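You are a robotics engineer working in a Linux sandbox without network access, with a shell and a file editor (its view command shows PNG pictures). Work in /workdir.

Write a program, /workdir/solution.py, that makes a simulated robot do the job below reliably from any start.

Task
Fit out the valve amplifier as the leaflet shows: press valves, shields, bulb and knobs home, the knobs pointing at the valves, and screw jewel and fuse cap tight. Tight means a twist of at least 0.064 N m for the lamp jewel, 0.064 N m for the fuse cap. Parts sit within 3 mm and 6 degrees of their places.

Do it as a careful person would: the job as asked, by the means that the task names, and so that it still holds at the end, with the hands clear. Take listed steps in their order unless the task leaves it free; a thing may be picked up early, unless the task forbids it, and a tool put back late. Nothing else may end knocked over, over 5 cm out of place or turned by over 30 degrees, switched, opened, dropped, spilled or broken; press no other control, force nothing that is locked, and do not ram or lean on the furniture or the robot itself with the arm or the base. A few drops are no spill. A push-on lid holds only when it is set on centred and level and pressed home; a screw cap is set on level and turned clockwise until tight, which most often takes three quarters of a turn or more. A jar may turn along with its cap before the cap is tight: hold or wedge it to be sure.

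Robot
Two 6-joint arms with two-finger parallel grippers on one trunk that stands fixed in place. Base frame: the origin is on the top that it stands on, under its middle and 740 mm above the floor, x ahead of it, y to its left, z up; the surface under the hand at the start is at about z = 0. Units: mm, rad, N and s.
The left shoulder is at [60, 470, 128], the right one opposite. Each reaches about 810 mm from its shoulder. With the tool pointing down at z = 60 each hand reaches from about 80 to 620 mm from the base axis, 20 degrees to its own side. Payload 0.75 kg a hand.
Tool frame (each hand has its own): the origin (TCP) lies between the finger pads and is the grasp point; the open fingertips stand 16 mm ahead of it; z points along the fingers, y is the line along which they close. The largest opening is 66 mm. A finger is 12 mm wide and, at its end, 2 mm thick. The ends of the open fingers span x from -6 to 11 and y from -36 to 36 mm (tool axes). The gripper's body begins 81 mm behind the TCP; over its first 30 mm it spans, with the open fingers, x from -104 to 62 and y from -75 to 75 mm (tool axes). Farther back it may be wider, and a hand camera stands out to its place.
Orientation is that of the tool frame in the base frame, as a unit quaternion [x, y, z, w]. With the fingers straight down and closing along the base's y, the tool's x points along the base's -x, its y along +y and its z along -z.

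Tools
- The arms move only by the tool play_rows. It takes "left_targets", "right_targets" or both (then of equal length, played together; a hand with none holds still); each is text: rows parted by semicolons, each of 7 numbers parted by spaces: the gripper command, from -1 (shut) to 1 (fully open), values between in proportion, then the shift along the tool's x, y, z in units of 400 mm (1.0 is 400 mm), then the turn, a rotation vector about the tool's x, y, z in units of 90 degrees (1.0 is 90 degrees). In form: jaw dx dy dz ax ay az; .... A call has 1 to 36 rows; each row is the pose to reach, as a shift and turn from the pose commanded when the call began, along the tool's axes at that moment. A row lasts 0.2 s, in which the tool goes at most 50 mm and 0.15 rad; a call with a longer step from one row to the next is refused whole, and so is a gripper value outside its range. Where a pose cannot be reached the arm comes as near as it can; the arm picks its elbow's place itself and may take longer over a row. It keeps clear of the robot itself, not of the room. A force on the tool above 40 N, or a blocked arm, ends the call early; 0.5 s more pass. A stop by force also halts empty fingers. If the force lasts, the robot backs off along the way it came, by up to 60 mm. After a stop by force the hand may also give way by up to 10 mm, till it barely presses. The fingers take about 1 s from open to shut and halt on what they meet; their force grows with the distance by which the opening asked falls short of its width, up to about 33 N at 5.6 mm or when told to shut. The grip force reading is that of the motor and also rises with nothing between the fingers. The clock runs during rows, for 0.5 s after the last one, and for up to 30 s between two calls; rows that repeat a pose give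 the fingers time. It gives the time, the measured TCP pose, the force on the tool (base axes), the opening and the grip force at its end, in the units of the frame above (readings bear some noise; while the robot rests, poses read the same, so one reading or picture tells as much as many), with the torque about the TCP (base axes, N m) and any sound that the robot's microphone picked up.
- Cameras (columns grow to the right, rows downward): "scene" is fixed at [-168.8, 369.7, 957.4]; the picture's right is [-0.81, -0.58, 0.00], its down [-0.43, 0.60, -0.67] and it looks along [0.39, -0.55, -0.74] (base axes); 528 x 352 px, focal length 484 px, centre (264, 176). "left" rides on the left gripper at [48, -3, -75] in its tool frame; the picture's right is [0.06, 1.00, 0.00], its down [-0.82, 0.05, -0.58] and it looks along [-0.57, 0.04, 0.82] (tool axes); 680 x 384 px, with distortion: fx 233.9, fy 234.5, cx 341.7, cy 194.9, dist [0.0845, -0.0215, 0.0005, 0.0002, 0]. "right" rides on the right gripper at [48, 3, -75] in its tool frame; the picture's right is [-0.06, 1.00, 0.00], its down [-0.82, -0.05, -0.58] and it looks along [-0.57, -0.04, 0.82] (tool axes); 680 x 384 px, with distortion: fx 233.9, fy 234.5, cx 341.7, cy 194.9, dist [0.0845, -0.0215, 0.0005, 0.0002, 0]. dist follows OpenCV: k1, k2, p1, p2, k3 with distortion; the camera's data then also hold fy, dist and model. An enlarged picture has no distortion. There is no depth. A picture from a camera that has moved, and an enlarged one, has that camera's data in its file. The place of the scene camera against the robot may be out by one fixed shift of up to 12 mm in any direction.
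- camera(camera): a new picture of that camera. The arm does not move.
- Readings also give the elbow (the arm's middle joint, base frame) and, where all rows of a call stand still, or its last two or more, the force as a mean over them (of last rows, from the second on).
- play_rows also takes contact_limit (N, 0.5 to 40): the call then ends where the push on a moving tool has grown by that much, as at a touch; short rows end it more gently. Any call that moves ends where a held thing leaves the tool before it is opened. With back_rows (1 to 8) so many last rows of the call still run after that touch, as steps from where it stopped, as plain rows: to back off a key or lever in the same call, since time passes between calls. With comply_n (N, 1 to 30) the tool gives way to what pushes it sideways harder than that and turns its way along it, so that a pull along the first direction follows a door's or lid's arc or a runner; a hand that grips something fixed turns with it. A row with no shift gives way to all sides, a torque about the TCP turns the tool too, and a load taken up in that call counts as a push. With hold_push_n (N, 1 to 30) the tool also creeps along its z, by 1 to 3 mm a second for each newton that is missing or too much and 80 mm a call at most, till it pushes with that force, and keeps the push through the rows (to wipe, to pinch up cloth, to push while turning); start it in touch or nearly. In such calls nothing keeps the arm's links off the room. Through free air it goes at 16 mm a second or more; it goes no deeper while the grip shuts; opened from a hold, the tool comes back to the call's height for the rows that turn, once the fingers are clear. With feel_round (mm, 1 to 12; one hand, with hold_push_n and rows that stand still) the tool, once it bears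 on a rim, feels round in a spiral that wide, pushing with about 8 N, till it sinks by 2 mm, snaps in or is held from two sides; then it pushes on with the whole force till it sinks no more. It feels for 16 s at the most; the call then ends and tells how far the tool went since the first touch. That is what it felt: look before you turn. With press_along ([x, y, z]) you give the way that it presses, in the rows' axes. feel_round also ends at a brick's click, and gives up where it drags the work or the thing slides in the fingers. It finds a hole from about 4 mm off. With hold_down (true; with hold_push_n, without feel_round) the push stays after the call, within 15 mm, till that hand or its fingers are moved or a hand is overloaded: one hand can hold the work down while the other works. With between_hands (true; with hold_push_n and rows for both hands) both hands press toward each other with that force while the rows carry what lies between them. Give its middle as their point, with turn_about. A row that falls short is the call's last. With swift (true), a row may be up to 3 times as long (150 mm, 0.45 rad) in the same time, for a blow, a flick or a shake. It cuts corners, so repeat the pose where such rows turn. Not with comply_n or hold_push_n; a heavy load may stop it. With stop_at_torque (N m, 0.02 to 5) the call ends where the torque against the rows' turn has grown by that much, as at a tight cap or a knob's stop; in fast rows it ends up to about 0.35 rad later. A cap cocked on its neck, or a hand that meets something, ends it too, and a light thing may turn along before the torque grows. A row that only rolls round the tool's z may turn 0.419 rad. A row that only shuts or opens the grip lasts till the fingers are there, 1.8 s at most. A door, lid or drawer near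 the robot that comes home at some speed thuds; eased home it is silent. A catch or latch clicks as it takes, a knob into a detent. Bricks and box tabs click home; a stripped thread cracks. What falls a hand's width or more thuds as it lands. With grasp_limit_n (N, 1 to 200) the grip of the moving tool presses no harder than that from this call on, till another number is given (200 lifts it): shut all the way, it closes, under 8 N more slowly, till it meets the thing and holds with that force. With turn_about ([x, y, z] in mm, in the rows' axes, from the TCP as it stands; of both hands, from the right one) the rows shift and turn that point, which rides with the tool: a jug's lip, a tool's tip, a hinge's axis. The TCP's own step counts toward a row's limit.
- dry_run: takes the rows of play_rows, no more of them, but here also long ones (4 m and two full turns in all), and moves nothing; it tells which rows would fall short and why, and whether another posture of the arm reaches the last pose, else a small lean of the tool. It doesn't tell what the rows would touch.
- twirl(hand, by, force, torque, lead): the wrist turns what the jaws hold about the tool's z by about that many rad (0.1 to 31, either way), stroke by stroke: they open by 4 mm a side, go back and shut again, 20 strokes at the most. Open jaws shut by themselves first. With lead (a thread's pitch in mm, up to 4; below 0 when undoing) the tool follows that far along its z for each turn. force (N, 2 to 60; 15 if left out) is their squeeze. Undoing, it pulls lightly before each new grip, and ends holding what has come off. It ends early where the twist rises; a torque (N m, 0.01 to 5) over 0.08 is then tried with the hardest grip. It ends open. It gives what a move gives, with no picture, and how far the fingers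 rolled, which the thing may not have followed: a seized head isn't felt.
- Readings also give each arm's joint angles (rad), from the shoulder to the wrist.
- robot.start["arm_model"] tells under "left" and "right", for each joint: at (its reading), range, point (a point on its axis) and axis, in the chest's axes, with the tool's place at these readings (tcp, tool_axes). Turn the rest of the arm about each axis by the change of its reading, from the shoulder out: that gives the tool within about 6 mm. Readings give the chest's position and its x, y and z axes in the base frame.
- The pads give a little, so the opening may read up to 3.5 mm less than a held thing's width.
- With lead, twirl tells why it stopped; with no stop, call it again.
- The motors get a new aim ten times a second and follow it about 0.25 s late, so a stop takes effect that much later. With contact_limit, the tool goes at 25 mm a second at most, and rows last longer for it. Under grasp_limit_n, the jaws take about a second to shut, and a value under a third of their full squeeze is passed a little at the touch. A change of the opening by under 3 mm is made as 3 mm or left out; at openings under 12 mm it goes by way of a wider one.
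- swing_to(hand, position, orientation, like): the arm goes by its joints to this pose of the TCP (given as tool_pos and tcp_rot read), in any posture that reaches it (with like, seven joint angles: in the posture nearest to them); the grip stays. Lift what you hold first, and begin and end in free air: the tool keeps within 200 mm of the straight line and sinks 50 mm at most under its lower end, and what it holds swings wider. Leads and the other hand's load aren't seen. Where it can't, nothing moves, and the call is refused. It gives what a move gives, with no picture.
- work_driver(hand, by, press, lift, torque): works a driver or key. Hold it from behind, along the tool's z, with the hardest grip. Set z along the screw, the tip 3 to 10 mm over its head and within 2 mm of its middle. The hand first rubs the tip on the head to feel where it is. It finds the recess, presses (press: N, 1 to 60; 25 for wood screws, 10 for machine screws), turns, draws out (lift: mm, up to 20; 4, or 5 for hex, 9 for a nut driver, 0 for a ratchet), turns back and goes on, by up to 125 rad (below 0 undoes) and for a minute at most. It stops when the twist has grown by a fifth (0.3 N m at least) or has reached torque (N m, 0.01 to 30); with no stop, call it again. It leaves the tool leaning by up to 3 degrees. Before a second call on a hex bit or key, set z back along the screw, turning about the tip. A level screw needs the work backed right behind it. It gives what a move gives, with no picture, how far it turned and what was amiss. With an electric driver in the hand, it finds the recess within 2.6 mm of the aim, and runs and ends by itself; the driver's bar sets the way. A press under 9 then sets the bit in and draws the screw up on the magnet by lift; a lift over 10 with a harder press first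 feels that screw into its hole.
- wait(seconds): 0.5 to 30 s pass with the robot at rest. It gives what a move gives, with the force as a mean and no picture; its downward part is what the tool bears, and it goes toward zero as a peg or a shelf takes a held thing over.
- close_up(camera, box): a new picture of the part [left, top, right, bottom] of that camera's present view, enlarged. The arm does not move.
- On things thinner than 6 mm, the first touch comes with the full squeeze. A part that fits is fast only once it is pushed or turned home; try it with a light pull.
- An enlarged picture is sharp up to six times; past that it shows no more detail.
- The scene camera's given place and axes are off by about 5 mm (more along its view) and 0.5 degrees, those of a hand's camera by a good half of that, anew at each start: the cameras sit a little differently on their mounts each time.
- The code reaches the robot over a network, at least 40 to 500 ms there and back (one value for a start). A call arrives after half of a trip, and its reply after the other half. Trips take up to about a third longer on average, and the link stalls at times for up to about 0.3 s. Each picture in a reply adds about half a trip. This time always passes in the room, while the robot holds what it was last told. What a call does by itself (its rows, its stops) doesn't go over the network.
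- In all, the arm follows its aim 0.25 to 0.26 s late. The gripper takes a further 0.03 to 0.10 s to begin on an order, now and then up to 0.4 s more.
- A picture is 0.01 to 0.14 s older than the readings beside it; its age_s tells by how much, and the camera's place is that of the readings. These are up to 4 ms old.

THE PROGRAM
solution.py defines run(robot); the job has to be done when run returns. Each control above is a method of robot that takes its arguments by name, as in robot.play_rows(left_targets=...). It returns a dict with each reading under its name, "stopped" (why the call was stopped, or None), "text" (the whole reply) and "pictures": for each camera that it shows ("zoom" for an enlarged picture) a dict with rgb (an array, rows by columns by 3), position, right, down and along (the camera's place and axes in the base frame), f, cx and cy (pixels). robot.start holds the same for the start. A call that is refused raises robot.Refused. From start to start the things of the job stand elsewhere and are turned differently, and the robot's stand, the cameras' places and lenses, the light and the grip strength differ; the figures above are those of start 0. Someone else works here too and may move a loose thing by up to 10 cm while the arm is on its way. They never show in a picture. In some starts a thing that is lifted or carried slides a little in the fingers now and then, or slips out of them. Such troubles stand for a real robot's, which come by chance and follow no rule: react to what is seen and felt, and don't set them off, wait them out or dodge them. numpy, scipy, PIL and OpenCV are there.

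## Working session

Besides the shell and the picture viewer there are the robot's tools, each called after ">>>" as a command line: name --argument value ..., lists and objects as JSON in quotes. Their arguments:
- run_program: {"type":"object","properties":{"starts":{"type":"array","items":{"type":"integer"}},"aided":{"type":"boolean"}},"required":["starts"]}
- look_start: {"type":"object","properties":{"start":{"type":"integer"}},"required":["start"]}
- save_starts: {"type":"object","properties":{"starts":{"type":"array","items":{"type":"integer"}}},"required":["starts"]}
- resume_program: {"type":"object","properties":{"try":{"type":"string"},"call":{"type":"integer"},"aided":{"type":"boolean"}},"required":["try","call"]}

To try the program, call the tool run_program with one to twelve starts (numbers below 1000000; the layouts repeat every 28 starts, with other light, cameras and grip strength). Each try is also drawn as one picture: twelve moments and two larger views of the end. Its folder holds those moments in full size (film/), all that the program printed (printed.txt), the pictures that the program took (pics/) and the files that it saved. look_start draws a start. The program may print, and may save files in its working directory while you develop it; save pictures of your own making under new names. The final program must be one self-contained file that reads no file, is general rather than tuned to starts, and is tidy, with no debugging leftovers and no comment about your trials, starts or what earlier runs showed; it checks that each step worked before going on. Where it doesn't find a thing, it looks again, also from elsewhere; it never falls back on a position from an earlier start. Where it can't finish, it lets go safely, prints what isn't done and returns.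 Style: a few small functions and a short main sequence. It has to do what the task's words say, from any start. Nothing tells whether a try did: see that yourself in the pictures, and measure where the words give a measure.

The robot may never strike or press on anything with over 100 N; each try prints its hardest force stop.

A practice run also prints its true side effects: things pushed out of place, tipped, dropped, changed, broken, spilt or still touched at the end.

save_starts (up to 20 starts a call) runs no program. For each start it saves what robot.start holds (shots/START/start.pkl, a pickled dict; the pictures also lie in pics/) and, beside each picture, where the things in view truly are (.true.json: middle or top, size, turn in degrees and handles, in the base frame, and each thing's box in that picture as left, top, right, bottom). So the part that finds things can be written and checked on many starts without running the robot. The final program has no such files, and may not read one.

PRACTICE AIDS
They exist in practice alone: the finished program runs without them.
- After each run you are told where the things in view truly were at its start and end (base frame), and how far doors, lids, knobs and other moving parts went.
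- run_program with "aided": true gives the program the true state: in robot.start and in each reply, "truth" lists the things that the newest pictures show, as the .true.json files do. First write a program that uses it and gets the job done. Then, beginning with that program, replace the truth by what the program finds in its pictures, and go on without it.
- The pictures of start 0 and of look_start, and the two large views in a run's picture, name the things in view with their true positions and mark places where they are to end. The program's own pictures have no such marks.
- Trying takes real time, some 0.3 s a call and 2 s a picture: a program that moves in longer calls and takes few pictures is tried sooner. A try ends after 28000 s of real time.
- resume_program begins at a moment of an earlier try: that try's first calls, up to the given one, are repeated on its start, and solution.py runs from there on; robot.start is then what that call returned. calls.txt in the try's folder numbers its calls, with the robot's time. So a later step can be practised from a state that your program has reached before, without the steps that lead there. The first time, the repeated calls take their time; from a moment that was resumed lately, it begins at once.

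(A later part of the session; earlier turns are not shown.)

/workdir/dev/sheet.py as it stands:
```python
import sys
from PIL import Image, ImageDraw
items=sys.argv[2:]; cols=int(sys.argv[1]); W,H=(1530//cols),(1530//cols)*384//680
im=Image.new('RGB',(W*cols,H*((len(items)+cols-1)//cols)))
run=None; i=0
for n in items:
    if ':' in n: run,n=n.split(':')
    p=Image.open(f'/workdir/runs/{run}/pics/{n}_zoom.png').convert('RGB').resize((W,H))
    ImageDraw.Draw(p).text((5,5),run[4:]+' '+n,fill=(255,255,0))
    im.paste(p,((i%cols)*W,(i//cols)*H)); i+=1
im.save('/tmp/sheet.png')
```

View /tmp/ends.png

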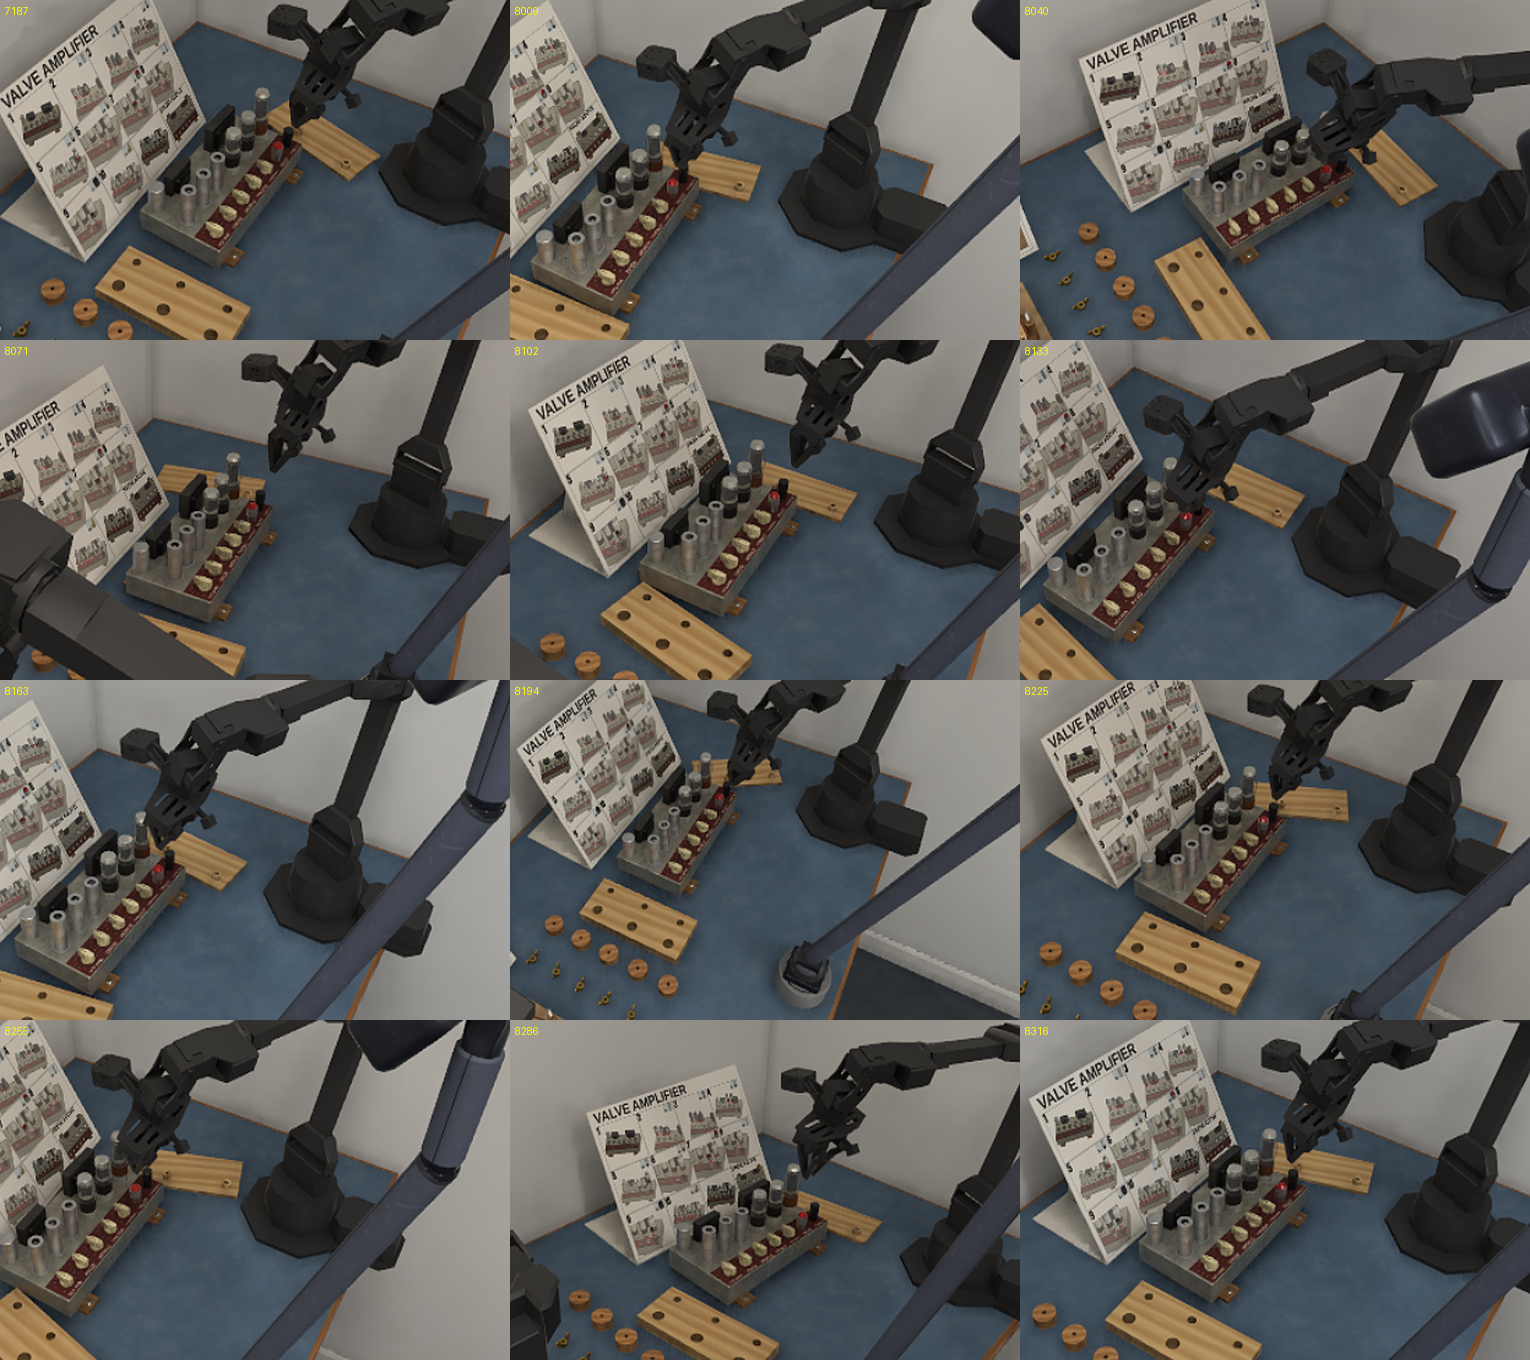

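```bash
cd /workdir && python dev/sheet.py 3 067_start8102:276 281 297 299 304 336 067_start8255:811 816 851 853 858 895 067_start8316:038 640 645 652 654 659 2>&1 | tail -1; python dev/sheet.py 3 067_start8102:276 281 297 299 304 336 067_start8255:811 816 851 853 858 895 067_start8316:037 640 645 652 654 659
```

```text
FileNotFoundError: [Errno 2] No such file or directory: '/workdir/runs/067_start8316/pics/038_zoom.png'
```

View /tmp/sheet.png

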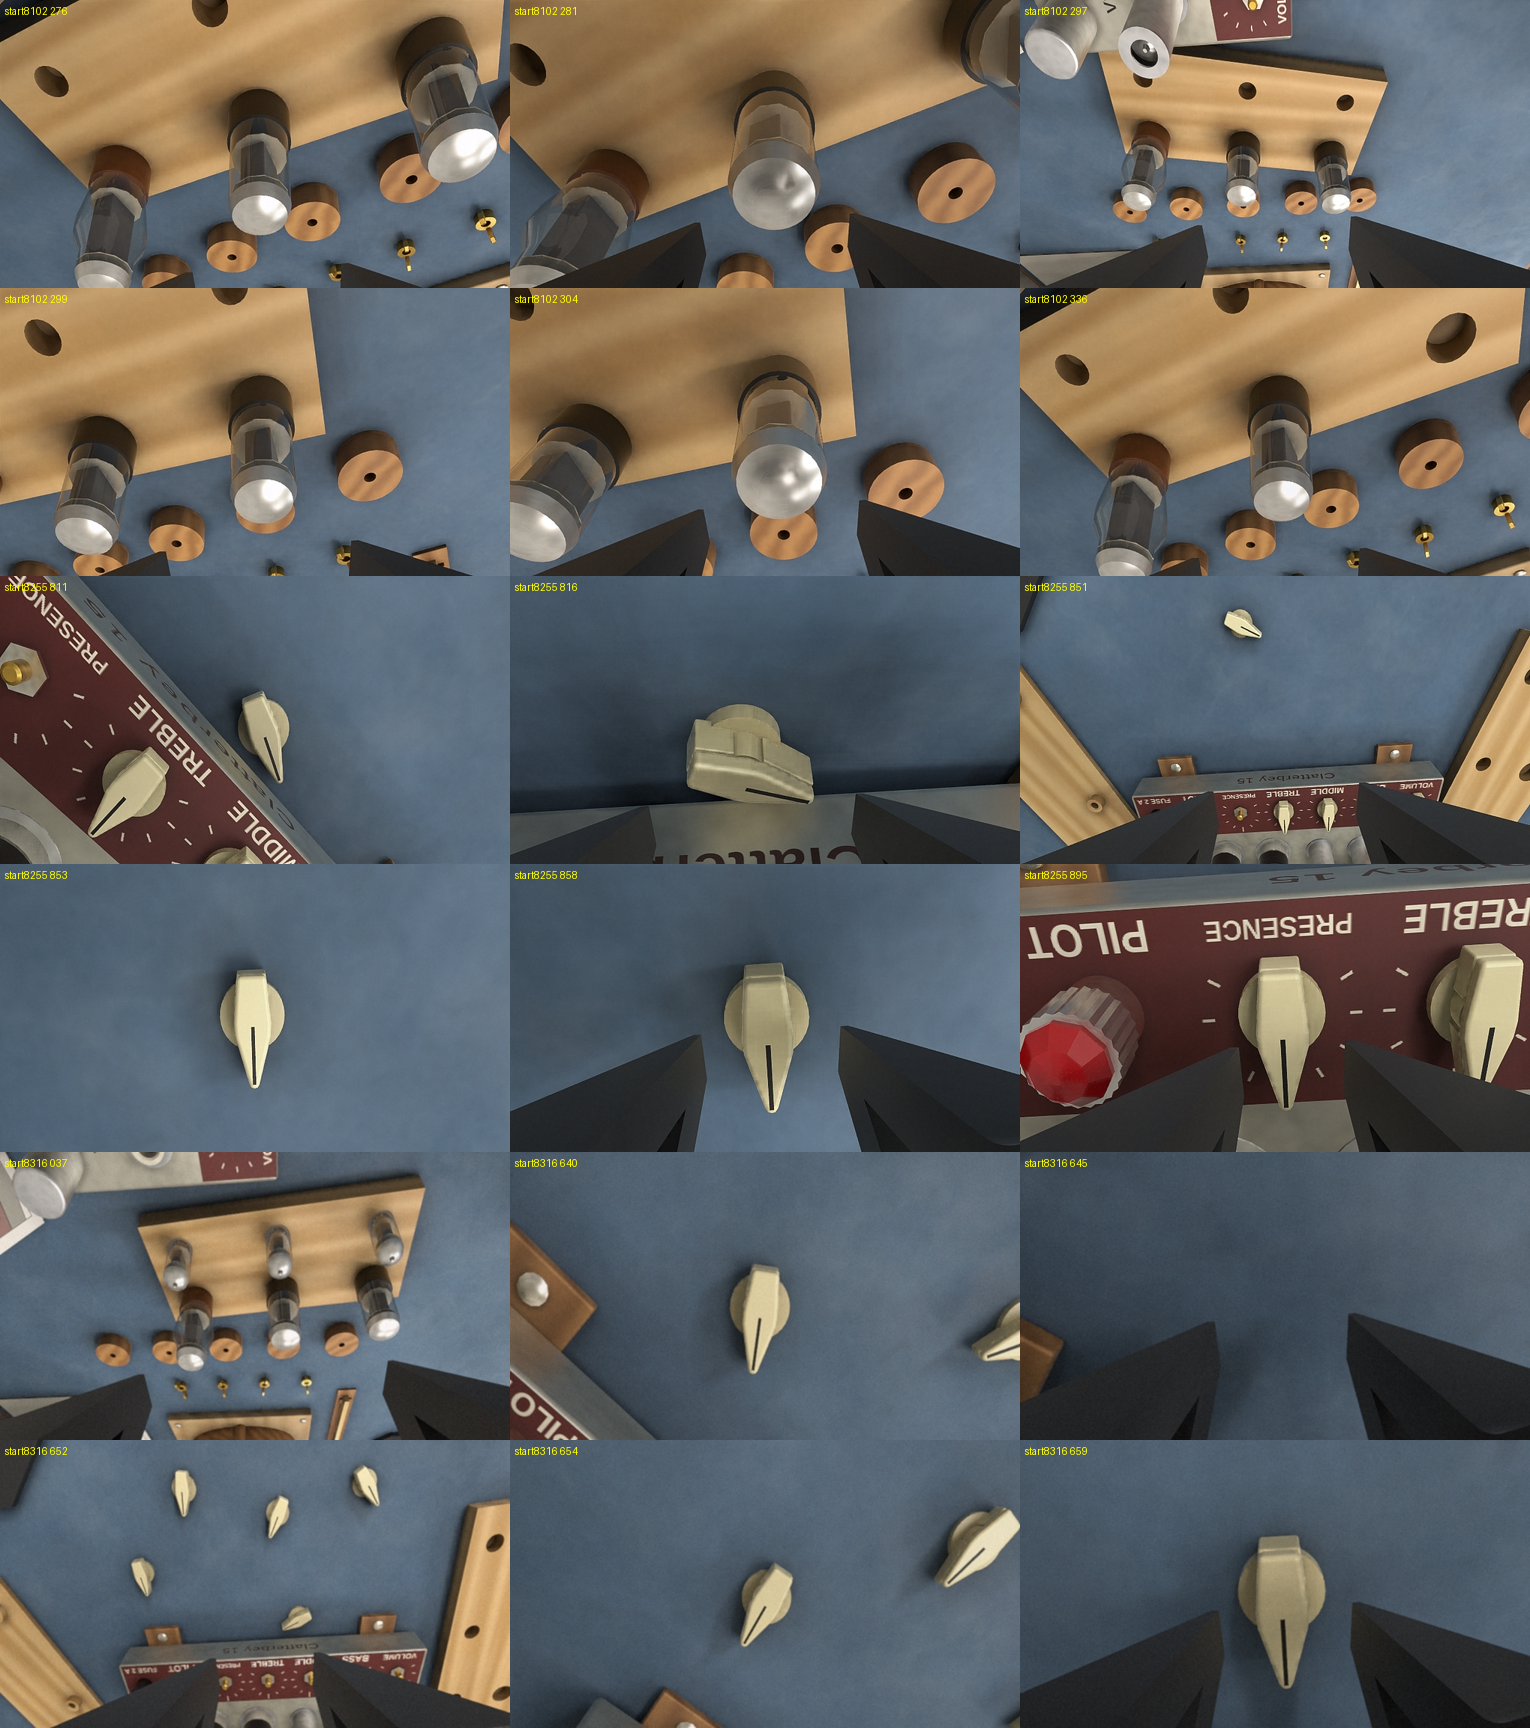

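```bash
cd /workdir && cmp solution.py runs/067_start8316/solution.py && echo "final file = the one just tried"; grep -n -E 'open\(|truth|pickle|imwrite|\.save' solution.py; rm -rf __pycache__
```

```text
final file = the one just tried
```

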